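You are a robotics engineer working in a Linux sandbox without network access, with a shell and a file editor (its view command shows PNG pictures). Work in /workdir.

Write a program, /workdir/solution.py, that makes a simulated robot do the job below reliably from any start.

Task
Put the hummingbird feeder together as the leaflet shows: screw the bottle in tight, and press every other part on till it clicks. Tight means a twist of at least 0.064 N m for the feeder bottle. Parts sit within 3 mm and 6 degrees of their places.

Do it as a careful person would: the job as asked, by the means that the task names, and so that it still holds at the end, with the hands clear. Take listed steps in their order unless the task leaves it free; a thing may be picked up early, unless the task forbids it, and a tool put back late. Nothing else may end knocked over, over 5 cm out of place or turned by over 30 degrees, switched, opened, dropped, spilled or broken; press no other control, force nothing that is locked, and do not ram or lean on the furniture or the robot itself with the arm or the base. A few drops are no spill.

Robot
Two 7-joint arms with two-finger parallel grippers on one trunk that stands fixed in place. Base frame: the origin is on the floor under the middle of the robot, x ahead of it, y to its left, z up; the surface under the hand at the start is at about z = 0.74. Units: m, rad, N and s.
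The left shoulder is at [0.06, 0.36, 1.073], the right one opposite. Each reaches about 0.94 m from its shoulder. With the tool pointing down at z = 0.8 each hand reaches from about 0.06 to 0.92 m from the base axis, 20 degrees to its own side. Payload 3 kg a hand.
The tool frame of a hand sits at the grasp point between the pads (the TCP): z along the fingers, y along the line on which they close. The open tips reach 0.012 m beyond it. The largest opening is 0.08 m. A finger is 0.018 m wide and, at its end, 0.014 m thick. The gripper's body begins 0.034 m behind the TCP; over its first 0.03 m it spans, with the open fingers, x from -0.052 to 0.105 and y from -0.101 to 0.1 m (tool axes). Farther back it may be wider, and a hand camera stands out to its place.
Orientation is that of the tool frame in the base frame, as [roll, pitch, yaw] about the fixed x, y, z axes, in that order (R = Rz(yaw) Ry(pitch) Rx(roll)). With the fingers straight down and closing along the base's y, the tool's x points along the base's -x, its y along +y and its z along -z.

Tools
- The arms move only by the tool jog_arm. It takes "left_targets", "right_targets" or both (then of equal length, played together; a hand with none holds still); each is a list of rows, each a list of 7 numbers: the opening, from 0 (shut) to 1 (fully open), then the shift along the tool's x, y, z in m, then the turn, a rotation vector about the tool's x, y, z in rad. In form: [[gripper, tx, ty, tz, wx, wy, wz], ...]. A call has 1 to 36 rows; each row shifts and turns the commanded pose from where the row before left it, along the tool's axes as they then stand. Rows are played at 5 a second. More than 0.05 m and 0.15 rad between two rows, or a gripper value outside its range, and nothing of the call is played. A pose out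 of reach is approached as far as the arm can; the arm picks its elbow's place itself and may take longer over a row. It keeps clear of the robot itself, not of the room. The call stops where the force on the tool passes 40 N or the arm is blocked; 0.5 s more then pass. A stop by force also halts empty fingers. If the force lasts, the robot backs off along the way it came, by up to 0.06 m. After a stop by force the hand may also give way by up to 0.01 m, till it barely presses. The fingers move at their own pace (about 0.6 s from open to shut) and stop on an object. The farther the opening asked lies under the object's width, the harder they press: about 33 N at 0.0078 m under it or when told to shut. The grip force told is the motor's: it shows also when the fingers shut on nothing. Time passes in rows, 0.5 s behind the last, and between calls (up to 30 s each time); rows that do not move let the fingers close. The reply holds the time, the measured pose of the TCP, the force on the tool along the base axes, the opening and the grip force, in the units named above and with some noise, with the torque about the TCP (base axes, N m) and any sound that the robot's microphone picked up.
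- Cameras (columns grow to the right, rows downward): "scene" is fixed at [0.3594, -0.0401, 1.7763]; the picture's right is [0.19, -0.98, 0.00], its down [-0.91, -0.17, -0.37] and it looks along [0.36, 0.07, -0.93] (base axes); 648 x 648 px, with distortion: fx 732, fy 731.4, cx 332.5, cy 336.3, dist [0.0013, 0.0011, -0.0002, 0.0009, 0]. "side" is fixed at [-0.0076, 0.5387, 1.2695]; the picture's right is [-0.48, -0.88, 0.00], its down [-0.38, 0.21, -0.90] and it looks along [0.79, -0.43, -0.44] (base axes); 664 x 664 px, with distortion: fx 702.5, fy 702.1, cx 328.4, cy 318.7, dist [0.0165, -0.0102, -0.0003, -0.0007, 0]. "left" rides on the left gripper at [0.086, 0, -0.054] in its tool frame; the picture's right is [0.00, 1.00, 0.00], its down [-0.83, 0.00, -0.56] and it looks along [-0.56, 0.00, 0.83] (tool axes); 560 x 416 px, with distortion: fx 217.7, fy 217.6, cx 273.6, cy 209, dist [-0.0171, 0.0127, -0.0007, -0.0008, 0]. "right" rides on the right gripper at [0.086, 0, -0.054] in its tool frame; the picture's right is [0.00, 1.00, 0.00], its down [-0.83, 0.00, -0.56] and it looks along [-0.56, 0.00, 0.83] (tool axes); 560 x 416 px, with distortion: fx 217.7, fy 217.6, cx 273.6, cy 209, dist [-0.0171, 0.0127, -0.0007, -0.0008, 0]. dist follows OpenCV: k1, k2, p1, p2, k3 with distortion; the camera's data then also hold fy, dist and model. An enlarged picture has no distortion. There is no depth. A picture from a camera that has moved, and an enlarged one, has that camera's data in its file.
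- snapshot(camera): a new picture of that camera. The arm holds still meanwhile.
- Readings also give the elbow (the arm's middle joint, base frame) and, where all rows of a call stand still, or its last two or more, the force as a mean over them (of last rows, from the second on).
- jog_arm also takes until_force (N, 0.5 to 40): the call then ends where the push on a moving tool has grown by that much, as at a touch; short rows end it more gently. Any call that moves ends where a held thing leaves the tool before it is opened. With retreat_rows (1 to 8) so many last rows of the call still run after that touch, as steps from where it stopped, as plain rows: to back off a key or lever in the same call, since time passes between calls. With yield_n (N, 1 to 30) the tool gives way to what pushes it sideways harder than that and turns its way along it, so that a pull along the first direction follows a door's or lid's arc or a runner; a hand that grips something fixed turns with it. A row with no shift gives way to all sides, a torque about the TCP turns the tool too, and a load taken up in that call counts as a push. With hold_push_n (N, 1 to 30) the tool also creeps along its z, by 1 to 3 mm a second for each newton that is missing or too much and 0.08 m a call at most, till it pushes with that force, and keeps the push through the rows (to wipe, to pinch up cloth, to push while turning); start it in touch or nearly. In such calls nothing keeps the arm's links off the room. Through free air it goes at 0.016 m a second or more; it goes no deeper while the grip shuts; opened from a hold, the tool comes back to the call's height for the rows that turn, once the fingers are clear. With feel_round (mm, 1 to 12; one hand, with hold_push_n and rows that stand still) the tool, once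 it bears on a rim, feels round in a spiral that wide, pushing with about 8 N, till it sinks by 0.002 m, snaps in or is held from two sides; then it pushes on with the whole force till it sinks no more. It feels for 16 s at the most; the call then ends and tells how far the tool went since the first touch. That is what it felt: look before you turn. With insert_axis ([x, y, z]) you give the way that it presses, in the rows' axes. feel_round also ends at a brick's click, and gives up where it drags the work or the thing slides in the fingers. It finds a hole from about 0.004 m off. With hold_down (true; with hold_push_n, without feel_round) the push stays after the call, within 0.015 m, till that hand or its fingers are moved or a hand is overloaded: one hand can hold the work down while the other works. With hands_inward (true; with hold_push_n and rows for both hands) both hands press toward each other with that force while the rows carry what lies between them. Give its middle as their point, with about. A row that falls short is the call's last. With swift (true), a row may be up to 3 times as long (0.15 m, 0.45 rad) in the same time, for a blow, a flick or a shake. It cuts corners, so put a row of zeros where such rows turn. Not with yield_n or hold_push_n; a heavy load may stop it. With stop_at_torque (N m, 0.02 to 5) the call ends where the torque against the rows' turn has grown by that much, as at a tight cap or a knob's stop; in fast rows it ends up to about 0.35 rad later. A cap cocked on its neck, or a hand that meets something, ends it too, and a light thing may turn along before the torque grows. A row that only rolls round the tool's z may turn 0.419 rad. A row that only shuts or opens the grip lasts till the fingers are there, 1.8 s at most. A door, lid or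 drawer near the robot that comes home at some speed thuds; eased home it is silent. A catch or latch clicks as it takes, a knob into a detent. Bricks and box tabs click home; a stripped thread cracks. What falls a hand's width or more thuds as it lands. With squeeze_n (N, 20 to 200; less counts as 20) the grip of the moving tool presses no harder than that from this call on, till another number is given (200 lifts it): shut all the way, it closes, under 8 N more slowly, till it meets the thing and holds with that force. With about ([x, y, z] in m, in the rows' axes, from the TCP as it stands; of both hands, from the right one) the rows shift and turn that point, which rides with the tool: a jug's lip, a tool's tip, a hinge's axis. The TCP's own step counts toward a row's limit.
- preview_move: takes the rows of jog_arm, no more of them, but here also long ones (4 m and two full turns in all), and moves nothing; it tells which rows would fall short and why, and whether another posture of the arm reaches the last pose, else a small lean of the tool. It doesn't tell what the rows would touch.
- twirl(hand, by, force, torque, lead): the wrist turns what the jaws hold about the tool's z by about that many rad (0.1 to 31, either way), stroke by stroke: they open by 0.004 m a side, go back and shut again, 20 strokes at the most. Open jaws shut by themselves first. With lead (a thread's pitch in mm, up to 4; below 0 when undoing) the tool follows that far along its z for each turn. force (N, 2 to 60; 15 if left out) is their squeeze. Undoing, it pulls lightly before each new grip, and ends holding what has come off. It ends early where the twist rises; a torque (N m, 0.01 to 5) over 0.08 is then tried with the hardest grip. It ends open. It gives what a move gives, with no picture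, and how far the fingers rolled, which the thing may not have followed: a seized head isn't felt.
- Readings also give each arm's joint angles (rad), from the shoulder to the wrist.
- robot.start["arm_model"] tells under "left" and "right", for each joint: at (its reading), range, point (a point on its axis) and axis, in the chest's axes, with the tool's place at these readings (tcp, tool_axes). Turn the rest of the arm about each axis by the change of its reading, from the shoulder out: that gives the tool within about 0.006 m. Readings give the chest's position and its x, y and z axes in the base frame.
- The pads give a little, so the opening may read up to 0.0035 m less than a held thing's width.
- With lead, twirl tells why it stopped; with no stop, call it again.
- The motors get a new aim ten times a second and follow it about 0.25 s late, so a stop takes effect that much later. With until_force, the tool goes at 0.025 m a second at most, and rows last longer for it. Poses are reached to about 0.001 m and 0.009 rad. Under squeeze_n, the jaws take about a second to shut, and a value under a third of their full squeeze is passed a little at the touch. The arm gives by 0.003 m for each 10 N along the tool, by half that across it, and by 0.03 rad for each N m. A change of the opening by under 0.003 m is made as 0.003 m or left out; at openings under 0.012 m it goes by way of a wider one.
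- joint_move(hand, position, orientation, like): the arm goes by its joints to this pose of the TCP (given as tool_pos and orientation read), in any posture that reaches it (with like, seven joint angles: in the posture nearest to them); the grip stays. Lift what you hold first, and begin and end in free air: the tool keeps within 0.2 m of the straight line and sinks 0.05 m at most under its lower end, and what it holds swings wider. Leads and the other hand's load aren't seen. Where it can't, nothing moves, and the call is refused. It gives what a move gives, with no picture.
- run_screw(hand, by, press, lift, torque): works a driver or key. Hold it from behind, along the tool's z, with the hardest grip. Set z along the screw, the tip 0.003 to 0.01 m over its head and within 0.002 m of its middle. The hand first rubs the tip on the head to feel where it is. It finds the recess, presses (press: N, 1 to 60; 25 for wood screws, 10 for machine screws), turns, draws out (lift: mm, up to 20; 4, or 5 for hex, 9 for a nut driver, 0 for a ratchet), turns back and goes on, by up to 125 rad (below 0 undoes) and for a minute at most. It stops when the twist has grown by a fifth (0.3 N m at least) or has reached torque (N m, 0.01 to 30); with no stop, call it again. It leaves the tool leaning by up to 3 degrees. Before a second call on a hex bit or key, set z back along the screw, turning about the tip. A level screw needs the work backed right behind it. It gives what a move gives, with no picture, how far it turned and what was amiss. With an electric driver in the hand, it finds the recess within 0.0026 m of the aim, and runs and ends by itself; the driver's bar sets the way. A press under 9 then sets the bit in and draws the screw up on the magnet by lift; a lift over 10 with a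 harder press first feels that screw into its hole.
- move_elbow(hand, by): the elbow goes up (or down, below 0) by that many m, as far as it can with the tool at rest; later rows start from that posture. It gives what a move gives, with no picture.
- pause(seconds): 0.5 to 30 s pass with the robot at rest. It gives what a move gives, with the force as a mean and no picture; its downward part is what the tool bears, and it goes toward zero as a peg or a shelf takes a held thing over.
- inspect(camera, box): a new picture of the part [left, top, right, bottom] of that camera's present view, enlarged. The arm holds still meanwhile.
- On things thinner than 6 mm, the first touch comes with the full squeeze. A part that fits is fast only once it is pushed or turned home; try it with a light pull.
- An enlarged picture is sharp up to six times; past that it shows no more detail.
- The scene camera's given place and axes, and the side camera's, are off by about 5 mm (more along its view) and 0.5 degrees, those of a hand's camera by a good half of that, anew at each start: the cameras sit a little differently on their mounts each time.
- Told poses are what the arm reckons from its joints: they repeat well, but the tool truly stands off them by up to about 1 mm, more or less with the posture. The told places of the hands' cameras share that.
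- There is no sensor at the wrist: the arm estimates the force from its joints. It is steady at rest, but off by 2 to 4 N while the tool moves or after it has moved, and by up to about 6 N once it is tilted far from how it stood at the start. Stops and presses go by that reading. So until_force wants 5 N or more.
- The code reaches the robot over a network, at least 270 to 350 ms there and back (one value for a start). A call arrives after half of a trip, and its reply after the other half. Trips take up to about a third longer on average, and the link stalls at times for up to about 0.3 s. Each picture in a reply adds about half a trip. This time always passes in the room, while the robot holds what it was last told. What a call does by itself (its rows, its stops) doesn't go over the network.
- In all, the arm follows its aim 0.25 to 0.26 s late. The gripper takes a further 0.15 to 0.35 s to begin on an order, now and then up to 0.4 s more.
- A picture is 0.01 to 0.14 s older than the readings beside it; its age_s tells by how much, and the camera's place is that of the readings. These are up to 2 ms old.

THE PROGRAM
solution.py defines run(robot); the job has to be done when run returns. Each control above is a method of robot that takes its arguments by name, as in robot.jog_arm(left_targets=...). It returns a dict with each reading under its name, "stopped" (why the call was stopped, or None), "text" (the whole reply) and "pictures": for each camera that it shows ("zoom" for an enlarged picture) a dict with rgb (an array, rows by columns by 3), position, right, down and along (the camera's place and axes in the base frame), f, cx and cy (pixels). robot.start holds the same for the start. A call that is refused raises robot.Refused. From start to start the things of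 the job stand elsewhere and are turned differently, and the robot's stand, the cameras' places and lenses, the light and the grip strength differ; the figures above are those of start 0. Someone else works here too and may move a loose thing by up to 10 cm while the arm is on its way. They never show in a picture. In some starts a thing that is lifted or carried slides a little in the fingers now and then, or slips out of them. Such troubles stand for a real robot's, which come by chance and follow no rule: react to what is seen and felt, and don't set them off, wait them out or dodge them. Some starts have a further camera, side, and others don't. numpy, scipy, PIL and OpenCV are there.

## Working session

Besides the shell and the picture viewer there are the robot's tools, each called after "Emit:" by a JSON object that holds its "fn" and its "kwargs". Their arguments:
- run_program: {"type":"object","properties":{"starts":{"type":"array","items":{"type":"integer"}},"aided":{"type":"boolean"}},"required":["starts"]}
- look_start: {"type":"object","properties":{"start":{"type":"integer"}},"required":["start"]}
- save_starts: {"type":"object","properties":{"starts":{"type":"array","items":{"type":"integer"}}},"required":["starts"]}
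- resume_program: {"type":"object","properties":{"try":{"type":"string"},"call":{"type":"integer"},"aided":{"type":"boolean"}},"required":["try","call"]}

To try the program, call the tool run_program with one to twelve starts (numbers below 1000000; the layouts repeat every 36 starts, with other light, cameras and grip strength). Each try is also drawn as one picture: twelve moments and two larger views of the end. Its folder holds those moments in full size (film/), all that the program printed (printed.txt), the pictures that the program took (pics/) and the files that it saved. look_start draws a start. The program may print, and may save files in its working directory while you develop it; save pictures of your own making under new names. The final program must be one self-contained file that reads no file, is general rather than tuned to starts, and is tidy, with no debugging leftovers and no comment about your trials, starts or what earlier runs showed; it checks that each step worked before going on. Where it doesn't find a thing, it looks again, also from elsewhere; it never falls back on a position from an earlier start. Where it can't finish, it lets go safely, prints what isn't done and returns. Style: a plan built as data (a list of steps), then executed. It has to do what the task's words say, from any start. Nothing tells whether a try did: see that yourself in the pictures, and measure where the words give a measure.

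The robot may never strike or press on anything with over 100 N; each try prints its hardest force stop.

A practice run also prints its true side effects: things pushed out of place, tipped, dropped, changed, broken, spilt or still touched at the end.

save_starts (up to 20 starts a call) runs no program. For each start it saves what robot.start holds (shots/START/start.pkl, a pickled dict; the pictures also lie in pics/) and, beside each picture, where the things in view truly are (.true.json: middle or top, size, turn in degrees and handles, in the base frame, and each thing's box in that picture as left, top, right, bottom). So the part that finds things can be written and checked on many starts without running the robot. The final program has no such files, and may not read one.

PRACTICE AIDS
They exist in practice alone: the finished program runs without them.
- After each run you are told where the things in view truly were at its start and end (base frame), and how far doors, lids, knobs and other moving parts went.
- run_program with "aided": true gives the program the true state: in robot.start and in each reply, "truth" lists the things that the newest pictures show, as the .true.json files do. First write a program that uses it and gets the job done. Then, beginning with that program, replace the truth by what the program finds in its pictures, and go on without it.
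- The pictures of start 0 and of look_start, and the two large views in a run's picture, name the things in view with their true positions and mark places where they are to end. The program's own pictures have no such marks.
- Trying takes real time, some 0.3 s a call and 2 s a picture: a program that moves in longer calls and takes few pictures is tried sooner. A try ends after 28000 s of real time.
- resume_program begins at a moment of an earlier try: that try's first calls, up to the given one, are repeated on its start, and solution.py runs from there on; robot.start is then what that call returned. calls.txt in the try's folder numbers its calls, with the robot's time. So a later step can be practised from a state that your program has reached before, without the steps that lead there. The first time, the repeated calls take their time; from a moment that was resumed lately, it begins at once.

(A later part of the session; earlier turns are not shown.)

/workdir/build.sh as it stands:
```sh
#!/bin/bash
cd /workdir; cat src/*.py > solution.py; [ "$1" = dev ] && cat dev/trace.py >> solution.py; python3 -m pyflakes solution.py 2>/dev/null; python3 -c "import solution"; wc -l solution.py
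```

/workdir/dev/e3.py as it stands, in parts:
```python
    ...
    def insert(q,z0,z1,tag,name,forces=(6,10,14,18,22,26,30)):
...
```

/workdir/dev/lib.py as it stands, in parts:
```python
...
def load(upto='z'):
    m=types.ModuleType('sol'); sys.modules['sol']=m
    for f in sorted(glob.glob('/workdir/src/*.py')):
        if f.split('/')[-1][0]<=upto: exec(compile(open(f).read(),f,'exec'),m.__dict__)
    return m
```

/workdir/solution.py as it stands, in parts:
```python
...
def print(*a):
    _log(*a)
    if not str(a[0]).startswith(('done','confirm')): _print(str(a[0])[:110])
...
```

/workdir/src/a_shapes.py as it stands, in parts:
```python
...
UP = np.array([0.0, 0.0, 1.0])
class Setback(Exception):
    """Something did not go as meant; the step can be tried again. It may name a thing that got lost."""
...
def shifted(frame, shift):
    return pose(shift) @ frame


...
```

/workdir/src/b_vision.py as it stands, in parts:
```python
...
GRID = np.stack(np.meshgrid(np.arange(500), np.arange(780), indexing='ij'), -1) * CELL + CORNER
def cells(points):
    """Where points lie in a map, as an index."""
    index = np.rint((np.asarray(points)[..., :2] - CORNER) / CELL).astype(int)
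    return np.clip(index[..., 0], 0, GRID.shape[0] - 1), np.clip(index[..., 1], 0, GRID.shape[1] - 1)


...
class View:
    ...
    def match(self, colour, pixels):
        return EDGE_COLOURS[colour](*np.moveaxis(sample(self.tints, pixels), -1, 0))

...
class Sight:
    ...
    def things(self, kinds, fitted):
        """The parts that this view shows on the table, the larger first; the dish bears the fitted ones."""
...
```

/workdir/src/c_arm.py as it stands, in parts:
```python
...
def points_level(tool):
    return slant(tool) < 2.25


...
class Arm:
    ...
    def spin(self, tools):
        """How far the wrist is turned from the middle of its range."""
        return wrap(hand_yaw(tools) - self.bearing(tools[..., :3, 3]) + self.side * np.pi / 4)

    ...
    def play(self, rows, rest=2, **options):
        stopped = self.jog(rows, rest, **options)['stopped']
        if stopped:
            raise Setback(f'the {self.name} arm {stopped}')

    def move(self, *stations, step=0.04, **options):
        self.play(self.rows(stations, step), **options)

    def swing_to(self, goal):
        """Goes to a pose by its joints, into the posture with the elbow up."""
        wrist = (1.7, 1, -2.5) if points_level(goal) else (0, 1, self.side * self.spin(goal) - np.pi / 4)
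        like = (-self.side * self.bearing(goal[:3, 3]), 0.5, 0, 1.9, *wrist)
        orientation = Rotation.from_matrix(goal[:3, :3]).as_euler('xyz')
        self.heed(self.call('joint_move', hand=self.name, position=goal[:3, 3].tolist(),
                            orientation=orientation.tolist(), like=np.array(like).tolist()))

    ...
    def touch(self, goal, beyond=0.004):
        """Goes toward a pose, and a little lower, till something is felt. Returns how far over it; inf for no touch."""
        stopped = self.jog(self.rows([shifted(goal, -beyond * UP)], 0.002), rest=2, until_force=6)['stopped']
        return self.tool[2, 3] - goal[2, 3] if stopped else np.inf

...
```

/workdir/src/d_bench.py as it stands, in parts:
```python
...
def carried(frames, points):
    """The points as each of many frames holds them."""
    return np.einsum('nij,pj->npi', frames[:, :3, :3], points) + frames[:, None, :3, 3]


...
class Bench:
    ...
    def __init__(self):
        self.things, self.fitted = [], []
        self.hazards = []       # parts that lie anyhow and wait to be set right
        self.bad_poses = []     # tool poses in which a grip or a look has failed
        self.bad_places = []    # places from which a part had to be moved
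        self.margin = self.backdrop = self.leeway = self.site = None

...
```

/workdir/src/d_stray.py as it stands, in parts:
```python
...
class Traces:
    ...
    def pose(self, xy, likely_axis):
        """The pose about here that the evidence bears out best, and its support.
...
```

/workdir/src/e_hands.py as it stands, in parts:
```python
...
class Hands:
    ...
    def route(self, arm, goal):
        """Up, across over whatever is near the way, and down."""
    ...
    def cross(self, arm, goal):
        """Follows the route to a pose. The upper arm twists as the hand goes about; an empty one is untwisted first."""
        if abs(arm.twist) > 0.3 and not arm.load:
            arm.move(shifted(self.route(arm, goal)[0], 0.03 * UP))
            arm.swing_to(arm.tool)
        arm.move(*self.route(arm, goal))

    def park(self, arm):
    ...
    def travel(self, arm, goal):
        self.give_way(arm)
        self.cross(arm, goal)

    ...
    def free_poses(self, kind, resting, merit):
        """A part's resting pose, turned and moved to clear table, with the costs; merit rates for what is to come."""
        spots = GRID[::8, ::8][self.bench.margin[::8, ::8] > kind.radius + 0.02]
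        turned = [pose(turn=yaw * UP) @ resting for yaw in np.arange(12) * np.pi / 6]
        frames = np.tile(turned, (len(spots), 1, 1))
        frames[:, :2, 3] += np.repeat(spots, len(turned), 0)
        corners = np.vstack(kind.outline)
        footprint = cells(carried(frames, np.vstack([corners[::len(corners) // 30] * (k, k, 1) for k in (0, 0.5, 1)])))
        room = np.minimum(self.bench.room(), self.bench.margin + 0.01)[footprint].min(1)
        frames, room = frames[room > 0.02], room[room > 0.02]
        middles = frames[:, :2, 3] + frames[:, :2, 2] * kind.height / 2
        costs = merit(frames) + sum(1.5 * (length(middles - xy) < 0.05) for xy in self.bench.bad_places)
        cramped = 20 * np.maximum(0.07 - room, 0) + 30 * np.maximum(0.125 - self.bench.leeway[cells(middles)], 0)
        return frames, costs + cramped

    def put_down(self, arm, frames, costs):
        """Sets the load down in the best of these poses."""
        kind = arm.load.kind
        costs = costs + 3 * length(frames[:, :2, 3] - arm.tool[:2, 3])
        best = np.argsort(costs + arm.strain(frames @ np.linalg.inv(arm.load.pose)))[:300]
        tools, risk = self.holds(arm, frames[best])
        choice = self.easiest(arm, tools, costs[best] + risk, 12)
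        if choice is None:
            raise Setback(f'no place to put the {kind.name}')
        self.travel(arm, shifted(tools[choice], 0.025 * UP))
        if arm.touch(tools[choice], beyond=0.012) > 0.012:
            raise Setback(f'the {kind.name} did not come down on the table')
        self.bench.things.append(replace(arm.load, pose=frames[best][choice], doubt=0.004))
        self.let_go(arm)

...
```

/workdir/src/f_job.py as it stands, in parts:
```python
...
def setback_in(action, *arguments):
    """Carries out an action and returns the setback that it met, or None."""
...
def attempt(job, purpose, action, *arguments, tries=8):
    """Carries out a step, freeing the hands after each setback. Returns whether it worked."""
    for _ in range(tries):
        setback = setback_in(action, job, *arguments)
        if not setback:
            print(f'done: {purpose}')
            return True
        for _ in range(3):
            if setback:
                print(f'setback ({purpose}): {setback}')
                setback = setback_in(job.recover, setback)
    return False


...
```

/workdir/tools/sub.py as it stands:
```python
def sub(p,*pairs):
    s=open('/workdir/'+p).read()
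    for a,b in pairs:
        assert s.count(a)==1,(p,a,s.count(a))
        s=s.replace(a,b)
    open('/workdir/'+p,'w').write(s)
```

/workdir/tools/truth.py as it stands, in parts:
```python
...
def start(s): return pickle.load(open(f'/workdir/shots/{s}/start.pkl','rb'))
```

```bash
cd /workdir && python - <<'E'
import solution as S, numpy as np
np.set_printoptions(precision=3,suppress=True,linewidth=200)
for k in S.KINDS:
    c=np.vstack(k.outline); p=c[::len(c)//30]
    print(k.name,len(c),'r',k.radius,'h',k.height,'zs',np.unique(p[:,2].round(3)),'angles',len(np.unique(np.degrees(np.arctan2(p[:,1],p[:,0])).round())))
E
sed -n 95,211p src/a_shapes.py
```

```text
dish 3680 r 0.101 h 0.042 zs [0.    0.009 0.01  0.011 0.013 0.015 0.016 0.024] angles 28
cover 192 r 0.074 h 0.025 zs [0.   0.01] angles 16
flower 312 r 0.0165 h 0.0185 zs [0.003 0.005 0.011 0.018 0.019] angles 30
bee guard 96 r 0.009 h 0.0165 zs [0.    0.009] angles 16
hanger cap 96 r 0.019 h 0.04 zs [0.    0.017] angles 16
draining peg 360 r 0.04 h 0.042 zs [0.    0.01  0.012 0.014 0.038 0.042] angles 8
bottle 336 r 0.028 h 0.153 zs [0.    0.033 0.054 0.136 0.14  0.152] angles 27
    ball = [(tube * np.cos(a), tube * np.sin(a)) for a in np.radians([-75, -45, -15, 15, 45, 75])]
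    knots = [lathe(ball, 12, polar(radius, k * 2 * np.pi / sides, z)) for k in range(sides)]
    return [np.vstack((knots[k - 1], knots[k])) for k in range(sides)]


# ---------------------------------------------------------------- the parts

@dataclass(frozen=True, eq=False)
class Kind:
    """A kind of part as convex pieces. Its frame has z along its axis, from its foot."""
    name: str
    count: int
    colour: str
    radius: float       # of its footprint
    height: float
    waist: float        # its width where it is gripped
    ledge: float        # how far over its foot the fingertips stay
    fold: int           # how often its look repeats round its axis
    outline: tuple      # pieces whose edges show
    filling: tuple = ()  # pieces that only hide edges

    @property
    def period(self):
        return 2 * np.pi / self.fold


SEAT_RADIUS = 0.0505    # of the circle on which the cover's four pegs stand
PEG_HOLES = 0.0195      # their height over the cover's foot
ON_PEG = 0.0143         # the height of the bottle's mouth when it stands on the draining peg

DISH = Kind('dish', 1, 'red', 0.101, 0.042, 0.036, 0.018, 4,
            (lathe([(67.8, 0), (70, 24.3)], 96), *hoop(97.06, 3.3, 12.35, 24),
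             *(apply(pose(turn=(0, 0, (k + 0.5) * QUARTER)), box((66, 97), (-3.6, 3.6), (9.3, 15.3)) / 1000)
               for k in range(4))),
            (lathe([(18, 0), (18, 42)]),))
COVER = Kind('cover', 1, 'red', 0.074, 0.025, 0.044, 0.0125, 4,
             (lathe([(73.6, 0), (74, 10.25)], 96),),
             (lathe([(22, 0), (22, 25)]),
              *(lathe([(5, 0), (5, 20)], 12, polar(SEAT_RADIUS * 1000, k * QUARTER)) for k in range(4))))
FLOWER = Kind('flower', 4, 'white', 0.0165, 0.0185, 0.0316, 0.002, 5,
              (*(lathe([(8.71, 3), (8.71, 11.15)], 24, polar(7.82, k * 2 * np.pi / 5)) for k in range(5)),
               lathe([(5.58, 5), (5.58, 17.5), (4.3, 18.8)], 24)),
              (lathe([(9, 0), (9, 10)], 24),))
GUARD = Kind('bee guard', 4, 'yellow', 0.009, 0.0165, 0.018, 0.002, 6,
             (lathe([(9, 0), (9, 9.2)]),),
             (lathe([(8.3, 9), (7, 13), (4, 15.8), (1, 16.7)], 24),))
CAP = Kind('hanger cap', 1, 'red', 0.019, 0.04, 0.0378, 0.003, 2,
           (lathe([(18.9, 0), (18.9, 17.3)]),),
           (lathe([(16, 17.3), (11, 22), (11, 35), (5, 41)], 24),))
PEG = Kind('draining peg', 1, 'tan', 0.04, 0.042, 0.019, 0.017, 1,
           (lathe([(39.9, 0), (39.9, 11.9), (37.5, 14.3)], 96), lathe([(9.5, 10), (9.5, 37.9), (7, 42)], 24)))
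BOTTLE = Kind('bottle', 1, 'blue', 0.028, 0.153, 0.056, 0.115, 1,
              (lathe([(13.5, 0), (13.5, 32.8)]),
               lathe([(13.5, 32.8), (27.6, 54), (27.6, 136.5), (23.7, 140.4)]),
               lathe([(7.8, 140), (7.8, 152.5)], 24)))
KINDS = (DISH, COVER, FLOWER, GUARD, CAP, PEG, BOTTLE)


def tipped(kind, middle, foot, tilt, spin=0.0):
    """The pose of a part that is tilted about its middle, with its foot toward a heading."""
    return pose(middle, foot * UP) @ pose(turn=(0, -tilt, 0)) @ pose(-kind.height / 2 * UP, spin * UP)


def lying(xy, neck):
    return tipped(BOTTLE, (xy[0], xy[1], TABLE + BOTTLE.radius), neck, QUARTER)


@dataclass(eq=False)
class Thing:
    kind: Kind
    pose: np.ndarray
    doubt: float = 0.001    # how far its place may be off
    sightings: int = 1
    fitted: list = field(default_factory=list)      # the parts on it, posed in its frame

    @property
    def middle(self):
        return apply(self.pose, (0, 0, self.kind.height / 2))

    @property
    def xy(self):
        return self.middle[:2]

    @property
    def yaw(self):
        return heading(self.pose[:, 0])

    @property
    def lies(self):
        return self.kind is BOTTLE and slant(self.pose) > 0.8

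    def at(self, frame):
        return replace(self, pose=frame)

    def moved(self, frame):
        return self.at(frame @ self.pose)

    def settled(self):
        """The nearest pose in which it can rest: on the table or, for the upright bottle, on the peg."""
        if self.lies:
            return lying(self.xy, heading(-self.pose[:, 2]))
        return upright(self.xy, self.yaw, TABLE + ON_PEG * (self.kind is BOTTLE))

    def shape(self):
        """Its kind, together with the parts on it."""
        shape = replace(self.kind, outline=list(self.kind.outline), filling=list(self.kind.filling))
        for part in self.fitted:
            if part.kind is COVER:
                shape = replace(shape, waist=COVER.waist, ledge=part.pose[2, 3] + COVER.ledge)
            edges = shape.outline if part.kind is COVER else shape.filling
            edges.extend(apply(part.pose, piece) for piece in part.kind.outline)
            shape.filling.extend(apply(part.pose, piece) for piece in part.kind.filling)
        return shape

    def pieces(self):
        shape = self.shape()
        return [apply(self.pose, piece) for piece in shape.outline + shape.filling]
```

```bash
cd /workdir && ls runs/041_start137/pics | wc -l; python - <<'E'
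import json,glob
calls=[l.split() for l in open('runs/041_start137/calls.txt')]
print(calls[0],len(calls))
fs=sorted(glob.glob('runs/041_start137/pics/*.json'))
print(fs[0],json.load(open(fs[-1])).keys())
snaps=[c for c in calls if c[-1]=='snapshot']
print(len(fs),len(snaps))
for f,c in list(zip(fs[::-1],snaps[::-1]))[::-1][-26:]:
    d=json.load(open(f)); print(c[0],c[1],f.split('/')[-1],[round(x,3) for x in d['position']])
print(' '.join(f"{c[0]}:{c[1]}{c[-1][0]}" for c in calls if 440<float(c[1])<600))
E
```

```text
132
['1', '2.8', 's', 'jog_arm'] 428
runs/041_start137/pics/000_left.json dict_keys(['position', 'right', 'down', 'along', 'f', 'cx', 'cy', 'fy', 'dist', 'model', 'age_s'])
66 62
190 356.9 226_left.json [0.685, 0.016, 0.898]
196 371.0 233_right.json [0.498, -0.147, 0.87]
204 382.5 241_right.json [0.601, 0.024, 0.884]
212 397.4 250_right.json [0.6, 0.025, 0.897]
215 403.5 253_right.json [0.524, -0.284, 0.836]
228 425.2 267_right.json [0.493, -0.29, 0.869]
236 439.0 276_right.json [0.632, -0.028, 0.885]
244 453.2 285_right.json [0.631, -0.027, 0.897]
249 462.4 290_right.json [0.904, -0.155, 0.907]
264 492.4 306_right.json [0.494, -0.191, 0.868]
272 504.5 314_right.json [0.499, 0.018, 0.885]
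280 518.9 323_right.json [0.501, 0.019, 0.898]
285 528.0 328_right.json [0.655, -0.222, 0.917]
291 539.1 335_right.json [0.714, -0.367, 0.918]
306 561.5 351_right.json [0.78, -0.331, 0.869]
321 596.6 367_right.json [0.751, -0.185, 0.881]
336 633.8 383_right.json [0.65, -0.13, 1.054]
339 639.4 386_right.json [0.688, -0.286, 0.89]
354 676.7 402_right.json [0.65, -0.165, 1.055]
357 682.0 405_right.json [0.689, -0.285, 0.89]
372 719.4 421_right.json [0.65, -0.167, 1.054]
375 724.9 424_right.json [0.689, -0.285, 0.889]
390 762.2 440_right.json [0.651, -0.165, 1.054]
393 767.7 443_right.json [0.69, -0.287, 0.89]
408 805.3 459_right.json [0.651, -0.164, 1.055]
411 810.8 462_right.json [0.688, -0.286, 0.89]
237:441.2j 238:442.9j 239:444.9j 240:446.9j 241:449.0j 242:450.7j 243:452.9j 244:453.2s 245:455.0p 246:456.4j 247:458.1j 248:462.1j 249:462.4s 250:463.6p 251:465.9j 252:467.9j 253:469.3j 254:471.1j 255:471.8p 256:475.2j 257:479.2j 258:480.6j 259:482.7j 260:483.2p 261:485.3j 262:486.5j 263:492.1j 264:492.4s 265:493.7p 266:495.6j 267:497.8j 268:499.2j 269:501.1j 270:501.4p 271:504.2j 272:504.5s 273:506.8j 274:508.4j 275:510.9j 276:512.9j 277:514.9j 278:516.5j 279:518.6j 280:518.9s 281:521.2p 282:523.2j 283:524.5j 284:527.7j 285:528.0s 286:530.1p 287:530.5p 288:532.0j 289:533.4j 290:538.8j 291:539.1s 292:540.5p 293:542.1j 294:545.1j 295:547.0j 296:548.9j 297:549.7p 298:551.5j 299:552.7j 300:554.7j 301:555.5p 302:557.1j 303:558.2j 304:558.8p 305:561.2j 306:561.5s 307:564.3j 308:565.2p 309:567.4j 310:572.4j 311:574.4j 312:575.3p 313:577.1j 314:582.1j 315:584.2j 316:585.0p 317:586.9j 318:591.9j 319:592.7p 320:596.3j 321:596.6s 322:599.3j
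```

View /workdir/runs/041_start137/film/08_479s.png

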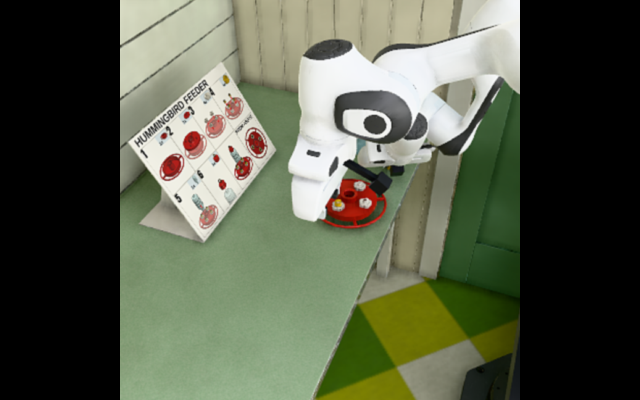

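```bash
cd /workdir && cat > solution.py <<'E'
def run(robot):
    print(robot.start['text'])
    for c in ('scene','right'):
        robot.snapshot(camera=c)
E
```

```text
(no output)
```

Emit:
{"fn": "resume_program", "kwargs": {"try": "041_start137", "call": 298, "aided": true}}

```text
start 137: the program ran to its end; ended at 553 s after 2 calls; force stops 0; side effects: garden door is still touched; feeder bottle is still touched; picture: runs/043_start137/film.png
truly, at the start (base frame, m): nectar dish middle [0.751, 0.143, 0.761], turned -15.0 degrees; feeder cover middle [0.809, 0.375, 0.752], turned -79.0 degrees; feeder flower middle [0.556, 0.067, 0.749], turned -36.0 degrees; bee guard middle [0.589, -0.003, 0.748], turned 50.0 degrees; feeder flower middle [0.595, 0.518, 0.749], turned 47.0 degrees; bee guard middle [0.623, -0.256, 0.748], turned -139.0 degrees; feeder flower middle [0.56, 0.202, 0.749], turned 157.0 degrees; bee guard middle [0.864, -0.129, 0.748], turned -108.0 degrees; feeder flower middle [0.581, 0.406, 0.749], turned -54.0 degrees; bee guard middle [0.74, -0.257, 0.748], turned -33.0 degrees; feeder bottle middle [0.688, -0.273, 0.768], turned -75.0 degrees; hanger cap middle [0.827, -0.216, 0.76], turned -116.0 degrees; draining peg middle [0.772, -0.079, 0.761], turned -90.0 degrees
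truly, at the end (base frame, m): nectar dish middle [0.636, 0.009, 0.761], turned -15.0 degrees; feeder cover middle [0.636, 0.009, 0.77], turned -105.0 degrees; feeder flower middle [0.649, 0.057, 0.776], turned -159.0 degrees; bee guard middle [0.685, -0.004, 0.787], turned 46.0 degrees; feeder flower middle [0.623, -0.039, 0.776], turned -85.0 degrees; bee guard middle [0.649, 0.057, 0.787], turned -74.0 degrees; feeder flower middle [0.685, -0.004, 0.776], turned -162.0 degrees; bee guard middle [0.588, 0.022, 0.787], turned -137.0 degrees; feeder flower middle [0.588, 0.022, 0.776], turned -14.0 degrees; bee guard middle [0.74, -0.257, 0.748], turned -33.0 degrees; feeder bottle middle [0.648, -0.303, 0.835], turned -155.0 degrees; hanger cap middle [0.827, -0.216, 0.76], turned -116.0 degrees; draining peg middle [0.772, -0.079, 0.761], turned -90.0 degrees
time: 551.5
left_tool_pos: [0.5492, 0.3804, 1.0784]
left_orientation: [-3.138, 0.005, 3.138]
left_ft_force: [0.6, 1.9, -0.7]
left_wrist_torque: [-0.16, 0.04, 0.04]
left_finger_gap: 0.0426
left_grasp_force: 0.1
left_joint angles: [0.033, -0.182, -0.072, 2.257, -0.012, 1.061, -0.035]
left_elbow: [0.0839, 0.365, 1.3992]
right_tool_pos: [0.6533, -0.3124, 0.8392]
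right_orientation: [-3.134, 0.0, -1.084]
right_ft_force: [1.3, -0.7, -0.3]
right_wrist_torque: [0.1, 0.22, 0.06]
right_finger_gap: 0.0549
right_grasp_force: 39.1
right_joint angles: [-0.278, 0.515, 0.356, 2.047, -0.293, 0.621, -1.784]
right_elbow: [0.282, -0.3939, 1.3101]
right joints allow a turn about the tool's z of: [4.712, -2.269]
the right forearm leant on something, up to 44 N
chest position: [0.0001, 0.0003, 1.0731]
chest axes: [[1.0, -0.0001, -0.0001], [0.0001, 1.0, -0.0003], [0.0001, 0.0003, 1.0]]
stops so far: 1
stopped in row 5 (right hand): the arm was blocked; the commanded pose is now the measured one
```

View /workdir/runs/043_start137/film.png

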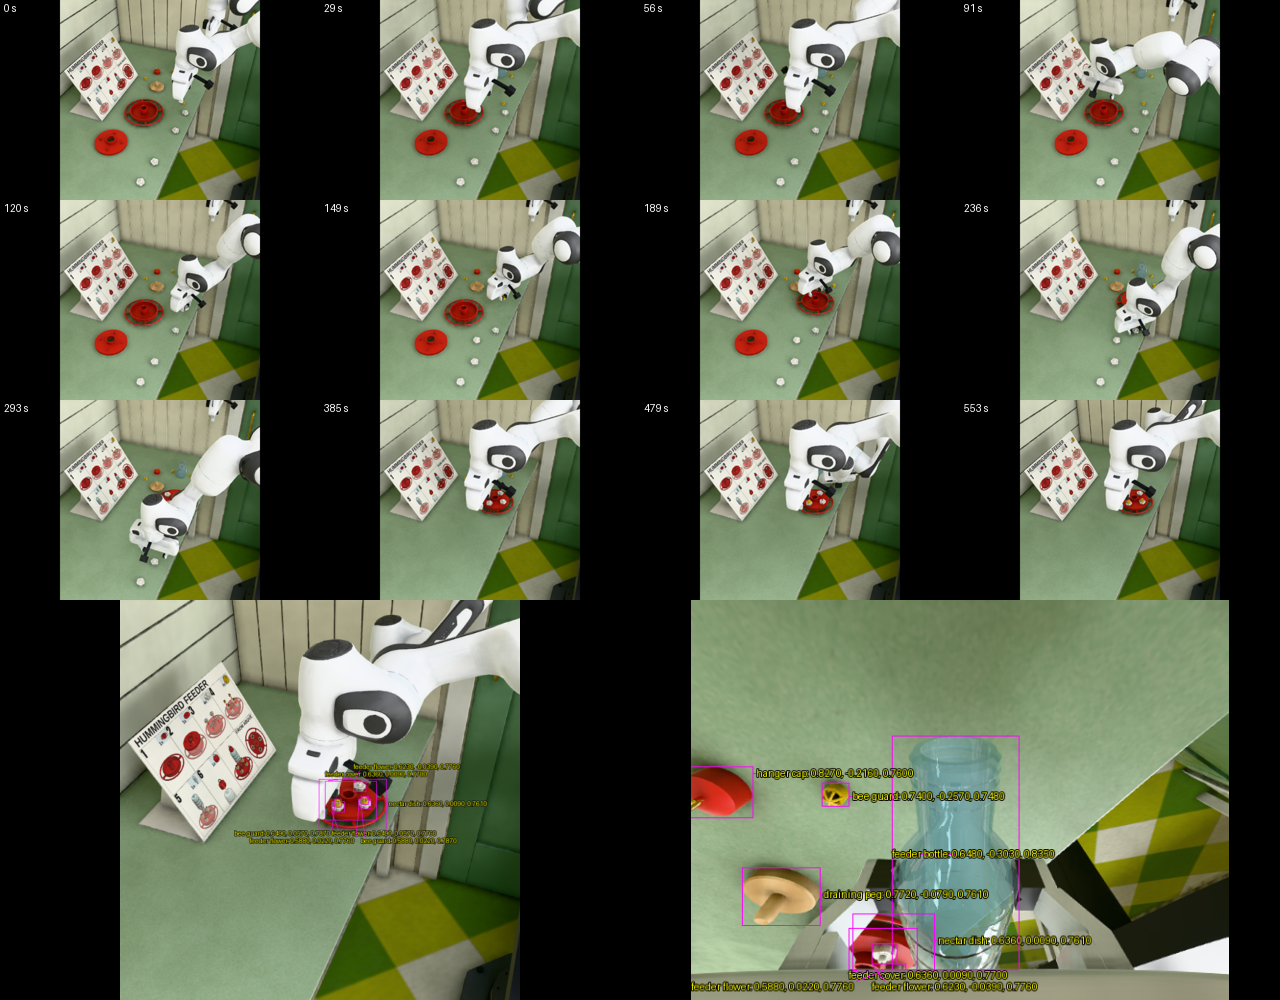

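```bash
cd /workdir && cp dev/final_v3.py solution.py; ls runs/043_start137/pics; cat tools/arm.sh; grep -h "leant" runs/0*/log.txt | cut -c1-220 | tail -20; grep -l "leant" runs/0*/log.txt; for f in runs/03[45]*/log.txt; do tail -1 $f; done | awk '{print $(NF-1)}' | tr '\n' ' '
```

```text
344_scene.json
344_scene.png
345_right.json
345_right.png
#!/bin/bash
awk -v a=$2 -v b=$3 '$1>=a&&$1<=b' /workdir/runs/$1/arm.txt | sed 's/  */ /g'
[1570s #746]    jog right {} [0.7428, -0.3585, 1.0008] f [-1.0, 1.0, -2.7] tz 0.06 gap 0.056 the arm was blocked (forearm on something out ['the right forearm leant on something, up to 34 N']
[1695s #805]    jog right {} [0.7138, -0.3579, 1.0013] f [-0.6, 1.3, -1.9] tz -0.06 gap 0.056 the arm was blocked; the commanded pose is no ['the right forearm leant on something, up to 28 N']
[1816s #864]    jog right {} [0.6848, -0.3602, 1.0023] f [-0.4, 0.5, -2.5] tz -0.07 gap 0.056 the arm was blocked; the commanded pose is no ['the right forearm leant on something, up to 23 N']
[1818s #865]    jog right {} [0.6842, -0.3602, 1.0365] f [-0.4, 1.6, -2.7] tz -0.01 gap 0.056  ['the right forearm leant on something, up to 8 N']
[1909s #909]    jog right {} [0.7722, -0.26, 1.0025] f [-1.4, 1.3, -2.5] tz -0.07 gap 0.056 the arm was blocked (forearm on something out ['the right forearm leant on something, up to 43 N', 'hardest press of base, trunk
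[479s #253]    jog left {} [0.8805, 0.0725, 0.7805] f [0.6, 1.8, -2.3] tz -0.35 gap 0.0278 the arm was blocked (forearm on something out ['the left forearm leant on something, up to 23 N']
[481s #254]    jog left {} [0.8798, 0.0728, 0.8295] f [-0.5, -0.4, -1.7] tz -0.24 gap 0.0278  ['the left forearm leant on something, up to 6 N']
[487s #259]    jog left {} [0.88, 0.0731, 0.7793] f [-0.4, 1.1, -1.9] tz -0.18 gap 0.028 the arm was blocked; the commanded pose is no ['the left forearm leant on something, up to 27 N']
[495s #265]    jog left {} [0.8803, 0.0728, 0.7797] f [-0.4, 1.7, -2.1] tz -0.13 gap 0.0278 the arm was blocked (forearm on something out ['the left forearm leant on something, up to 21 N']
[498s #266]    jog left {} [0.88, 0.0737, 0.8281] f [0.0, 0.7, -2.7] tz -0.29 gap 0.0278  ['the left forearm leant on something, up to 7 N']
[504s #271]    jog left {} [0.8817, 0.0719, 0.7807] f [-0.7, 1.0, -3.1] tz -0.27 gap 0.028  ['the left forearm leant on something, up to 19 N']
[505s #272]    jog left {'until_force': 10} [0.8848, 0.07, 0.7833] f [-1.6, 0.8, -2.7] tz -0.36 gap 0.028 the arm was blocked (forearm on something out ['the left forearm leant on something, up to 45 N', 'hardest press o
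[507s #273]    jog left {} [0.8843, 0.0712, 0.832] f [-0.3, -0.8, -2.9] tz -0.28 gap 0.028  ['the left forearm leant on something, up to 7 N', 'hardest press of base, trunk or arm so far: 44 N']
[513s #278]    jog left {} [0.8807, 0.0741, 0.7782] f [-0.7, -0.3, -1.8] tz -0.26 gap 0.0397 the arm was blocked; the commanded pose is no ['the left forearm leant on something, up to 12 N', 'hardest press of base, trunk
[521s #284]    jog left {} [0.8804, 0.0729, 0.7792] f [-1.1, -0.3, -3.8] tz -0.23 gap 0.0277 the arm was blocked (forearm on something out ['the left forearm leant on something, up to 10 N', 'hardest press of base, trunk
[530s #290]    jog left {} [0.8813, 0.0718, 0.7791] f [0.2, 1.4, -3.1] tz -0.1 gap 0.0277  ['the left forearm leant on something, up to 18 N', 'hardest press of base, trunk or arm so far: 44 N']
[531s #291]    jog left {'until_force': 10} [0.8818, 0.0707, 0.7802] f [0.5, 1.5, -3.5] tz -0.31 gap 0.0277 the arm was blocked (forearm on something out ['the left forearm leant on something, up to 29 N', 'hardest press
[533s #292]    jog left {} [0.8822, 0.0715, 0.8295] f [-0.5, 0.4, -2.2] tz -0.06 gap 0.0277  ['the left forearm leant on something, up to 5 N', 'hardest press of base, trunk or arm so far: 44 N']
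[539s #297]    jog left {} [0.8802, 0.0733, 0.7778] f [-1.4, -0.2, -2.0] tz -0.14 gap 0.0275 the arm was blocked; the commanded pose is no ['the left forearm leant on something, up to 14 N', 'hardest press of base, trunk
[541s #298]    jog left {} [0.8793, 0.0736, 0.8269] f [-0.9, -0.2, -3.3] tz -0.1 gap 0.0275  ['the left forearm leant on something, up to 5 N', 'hardest press of base, trunk or arm so far: 44 N']
runs/019_start2/log.txt
runs/019_start3/log.txt
runs/019_start7/log.txt
runs/021_start11/log.txt
runs/021_start2/log.txt
runs/021_start9/log.txt
runs/029_start29/log.txt
runs/030_start30/log.txt
-0.4362 -0.4041 -0.4841 -0.3889 -0.4131 -0.4091 -0.492 -0.4531 -0.4061 -0.504 -0.3969 -0.394 -0.4168 -0.4071 -0.4048 -0.4138 -0.4199 -0.3911 -0.417 -0.399 
```

```bash
cd /workdir && python - <<'E'
import glob,re,numpy as np
np.set_printoptions(precision=2,suppress=True,linewidth=200)
def load(f):
    out=[]
    for l in open(f):
        m=re.match(r'(\d+) (\w+) (\w) \[(.*?)\] e \[(.*?)\] q \[(.*?)\]',l)
        if m and m[3]=='r': out.append((int(m[1]),m[2],*[np.array(m[i].split(),float) for i in (4,5,6)]))
    return out
d=load('runs/042_start137/arm.txt')
for a,b in zip(d,d[1:]):
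    if b[3][1]<-0.375: print(b[0],b[1],'from',a[2],'q3 %.2f q7 %.2f'%(a[4][2],a[4][6]),'to',b[2],'e',b[3],'q3 %.2f q7 %.2f'%(b[4][2],b[4][6]))
X=[];Y=[]
for f in glob.glob('runs/03[45]*/arm.txt'):
    d=load(f)
    for a,b in zip(d,d[1:]):
        if b[1]=='jog_' and a[2][2]<0.95 and b[2][2]<0.95 and abs(b[4][5]-a[4][5])<0.6:
            br=lambda p:np.arctan2(p[1]+0.36,p[0]-0.06)
            X.append((b[4][6]-a[4][6],br(b[2])-br(a[2]))); Y.append(b[4][2]-a[4][2])
X=np.array(X);Y=np.array(Y); c=np.linalg.lstsq(X,Y,rcond=None)[0]; print(c,np.std(Y-X@c),np.std(Y))
E
cat > solution.py <<'E'
def run(robot):
    def show(tag, r):
        print(tag, r['time'], r['right_tool_pos'], r['right_orientation'], r['right_elbow'], r['right_joint angles'], r['right_finger_gap'], r['stopped'], [l for l in r['text'].split('\n') if not l.startswith(('left_','right_','chest','time','right joints','left joints'))])
    show('start', robot.start)
    for _ in range(2):
        show('elbow', robot.move_elbow(hand='right', by=0.05))
    show('turn', robot.jog_arm(right_targets=[[0,0,0,0,0,0,-0.115]]*7+[[0]*7]*2))
    show('elbow', robot.move_elbow(hand='right', by=0.05))
E
```

```text
32 jog_ from [0.67 0.08 0.86] q3 -0.17 q7 -0.08 to [ 0.55 -0.38  1.08] e [ 0.09 -0.4   1.4 ] q3 -0.57 q7 0.06
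219 jog_ from [ 0.55 -0.38  1.08] q3 -0.57 q7 0.06 to [ 0.55 -0.38  1.11] e [ 0.08 -0.4   1.4 ] q3 -0.55 q7 0.07
397 jog_ from [0.64 0.01 0.97] q3 -0.08 q7 1.33 to [ 0.55 -0.38  1.08] e [ 0.08 -0.38  1.4 ] q3 -0.29 q7 0.00
[-0.17  0.34] 0.04048342968531263 0.1317361532449207
```

Emit:
{"fn": "resume_program", "kwargs": {"try": "041_start137", "call": 298, "aided": true}}

```text
start 137: the program ran to its end; ended at 557 s after 4 calls; force stops 0; side effects: feeder bottle is still touched; picture: runs/044_start137/film.png
truly, at the start (base frame, m): nectar dish middle [0.751, 0.143, 0.761], turned -15.0 degrees; feeder cover middle [0.809, 0.375, 0.752], turned -79.0 degrees; feeder flower middle [0.556, 0.067, 0.749], turned -36.0 degrees; bee guard middle [0.589, -0.003, 0.748], turned 50.0 degrees; feeder flower middle [0.595, 0.518, 0.749], turned 47.0 degrees; bee guard middle [0.623, -0.256, 0.748], turned -139.0 degrees; feeder flower middle [0.56, 0.202, 0.749], turned 157.0 degrees; bee guard middle [0.864, -0.129, 0.748], turned -108.0 degrees; feeder flower middle [0.581, 0.406, 0.749], turned -54.0 degrees; bee guard middle [0.74, -0.257, 0.748], turned -33.0 degrees; feeder bottle middle [0.688, -0.273, 0.768], turned -75.0 degrees; hanger cap middle [0.827, -0.216, 0.76], turned -116.0 degrees; draining peg middle [0.772, -0.079, 0.761], turned -90.0 degrees
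truly, at the end (base frame, m): nectar dish middle [0.636, 0.009, 0.761], turned -15.0 degrees; feeder cover middle [0.636, 0.009, 0.77], turned -105.0 degrees; feeder flower middle [0.649, 0.057, 0.776], turned -159.0 degrees; bee guard middle [0.685, -0.004, 0.787], turned 46.0 degrees; feeder flower middle [0.623, -0.039, 0.776], turned -85.0 degrees; bee guard middle [0.649, 0.057, 0.787], turned -74.0 degrees; feeder flower middle [0.685, -0.004, 0.776], turned -162.0 degrees; bee guard middle [0.588, 0.022, 0.787], turned -137.0 degrees; feeder flower middle [0.588, 0.022, 0.776], turned -14.0 degrees; bee guard middle [0.74, -0.257, 0.748], turned -33.0 degrees; feeder bottle middle [0.647, -0.297, 0.838], turned 170.0 degrees; hanger cap middle [0.827, -0.216, 0.76], turned -116.0 degrees; draining peg middle [0.772, -0.079, 0.761], turned -90.0 degrees
start 551.5 [0.6533, -0.3124, 0.8392] [-3.134, 0.0, -1.084] [0.282, -0.3939, 1.3101] [-0.278, 0.515, 0.356, 2.047, -0.293, 0.621, -1.784] 0.0549 stopped in row 5 (right hand): the arm was blocked; the commanded pose is now the measured one ['the right forearm leant on something, up to 44 N', 'stops so far: 1', 'stopped in row 5 (right hand): the arm was blocked; the commanded pose is now the measured one']
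elbow 552.6 [0.6535, -0.3125, 0.8393] [-3.134, 0.0, -1.084] [0.282, -0.3939, 1.3101] [-0.278, 0.515, 0.356, 2.047, -0.293, 0.621, -1.784] 0.0549 None ['right hand out of reach, approached as far as the arm can: row 1', 'the right forearm leant on something, up to 10 N', 'stops so far: 1']
elbow 553.7 [0.6535, -0.3125, 0.8393] [-3.134, 0.0, -1.084] [0.282, -0.3939, 1.3101] [-0.278, 0.515, 0.356, 2.047, -0.293, 0.621, -1.784] 0.0549 None ['right hand out of reach, approached as far as the arm can: row 1', 'the right forearm leant on something, up to 9 N', 'stops so far: 1']
turn 555.9 [0.6543, -0.3064, 0.8429] [-3.131, -0.012, -0.909] [0.281, -0.382, 1.3131] [-0.209, 0.499, 0.3, 2.049, -0.255, 0.614, -1.97] 0.0549 stopped in row 3 (right hand): the arm was blocked (forearm on something outside); the commanded pose is now the measured one ['the right forearm leant on something, up to 45 N', 'hardest press of base, trunk or arm so far: 45 N', 'stops so far: 2', 'stopped in row 3 (right hand): the arm was blocked (forearm on something outside); the commanded pose is now the measured one']
elbow 557.0 [0.6544, -0.3061, 0.8429] [-3.131, -0.012, -0.908] [0.281, -0.382, 1.3131] [-0.211, 0.499, 0.302, 2.049, -0.255, 0.613, -1.969] 0.0549 None ['right hand out of reach, approached as far as the arm can: row 1', 'hardest press of base, trunk or arm so far: 45 N', 'stops so far: 2']
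```

```bash
cd /workdir && python - <<'E'
import sys; sys.path.insert(0,'tools')
from sub import sub
sub('src/e_hands.py',
('''        """Follows the route to a pose. The upper arm twists as the hand goes about; an empty one is untwisted first."""
        if abs(arm.twist) > 0.3 and not arm.load:
            arm.move(shifted(self.route(arm, goal)[0], 0.03 * UP))
            arm.swing_to(arm.tool)
        arm.move(*self.route(arm, goal))
''','''        """Follows the route to a pose. The upper arm twists as the hand goes about, and is untwisted on the way.

        Out at the side, where the elbow may be near a wall, a turn that swings it outward is made in short legs.
        """
        outboard = arm.side * goal[1, 3] > 0.15 and not points_level(goal)
        outward_turn = max(arm.side * (arm.spin(arm.tool) - arm.spin(goal)), 0) * outboard
        for legs in range(1 + int(outward_turn / 0.8), 0, -1):
            if arm.twist > 0.12 and outboard or abs(arm.twist) > 0.3 and not arm.load:
                arm.move(shifted(self.route(arm, goal)[0], 0.03 * UP))
                arm.swing_to(arm.tool)
            rows = arm.rows(self.route(arm, goal))
            arm.play(rows[:len(rows) // legs])
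'''),
('''        corners = np.vstack(kind.outline)
        footprint = cells(carried(frames, np.vstack([corners[::len(corners) // 30] * (k, k, 1) for k in (0, 0.5, 1)])))
        room = np.minimum(self.bench.room(), self.bench.margin + 0.01)[footprint].min(1)
''','''        corners, middle = np.vstack(kind.outline), kind.height / 2 * UP
        corners = corners[::len(corners) // 30] - middle
        body = np.vstack([middle + corners * (k, k, along) for k in (0, 0.5, 1) for along in (0.2, 0.6, 1)])
        room = np.minimum(self.bench.room(), self.bench.margin + 0.01)[cells(carried(frames, body))].min(1)
'''),
('''        middles = frames[:, :2, 3] + frames[:, :2, 2] * kind.height / 2
''','''        middles = frames[:, :2, 3] + frames[:, :2, :3] @ middle
'''),
('''        self.travel(arm, shifted(tools[choice], 0.025 * UP))
        if arm.touch(tools[choice], beyond=0.012) > 0.012:
            raise Setback(f'the {kind.name} did not come down on the table')
        self.bench.things.append(replace(arm.load, pose=frames[best][choice], doubt=0.004))
''','''        resting = replace(arm.load, pose=frames[best][choice], doubt=0.004)
        self.bench.bad_places.append(resting.xy)
        self.travel(arm, shifted(tools[choice], 0.025 * UP))
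        if arm.touch(tools[choice], beyond=0.012) > 0.012:
            raise Setback(f'the {kind.name} did not come down on the table')
        self.bench.bad_places.pop()
        self.bench.things.append(resting)
'''))
sub('src/d_bench.py',("# places from which a part had to be moved","# places from which a part had to be moved, or where it could not be put"))
sub('src/f_job.py',
('''    for _ in range(tries):
        setback = setback_in(action, job, *arguments)
        if not setback:
''','''    setback = None
    for _ in range(tries):
        if not (setback and any(arm.load for arm in job.arms)):
            setback = setback_in(action, job, *arguments)
        if not setback:
'''))
E
./build.sh dev; awk 'length>120' src/*.py; python - <<'E'
import solution as S, numpy as np, time
k=S.BOTTLE; c=np.vstack(k.outline); m=k.height/2*S.UP; c=c[::len(c)//30]-m
b=np.vstack([m+c*(q,q,a) for q in (0,.5,1) for a in (.2,.6,1)]); print(np.diff(np.unique(b[:,2].round(4))).max(), len(b), S.CELL, S.GRID.shape)
E
```

```text
2072 solution.py
0.0306 279 0.0025 (500, 780, 2)
```

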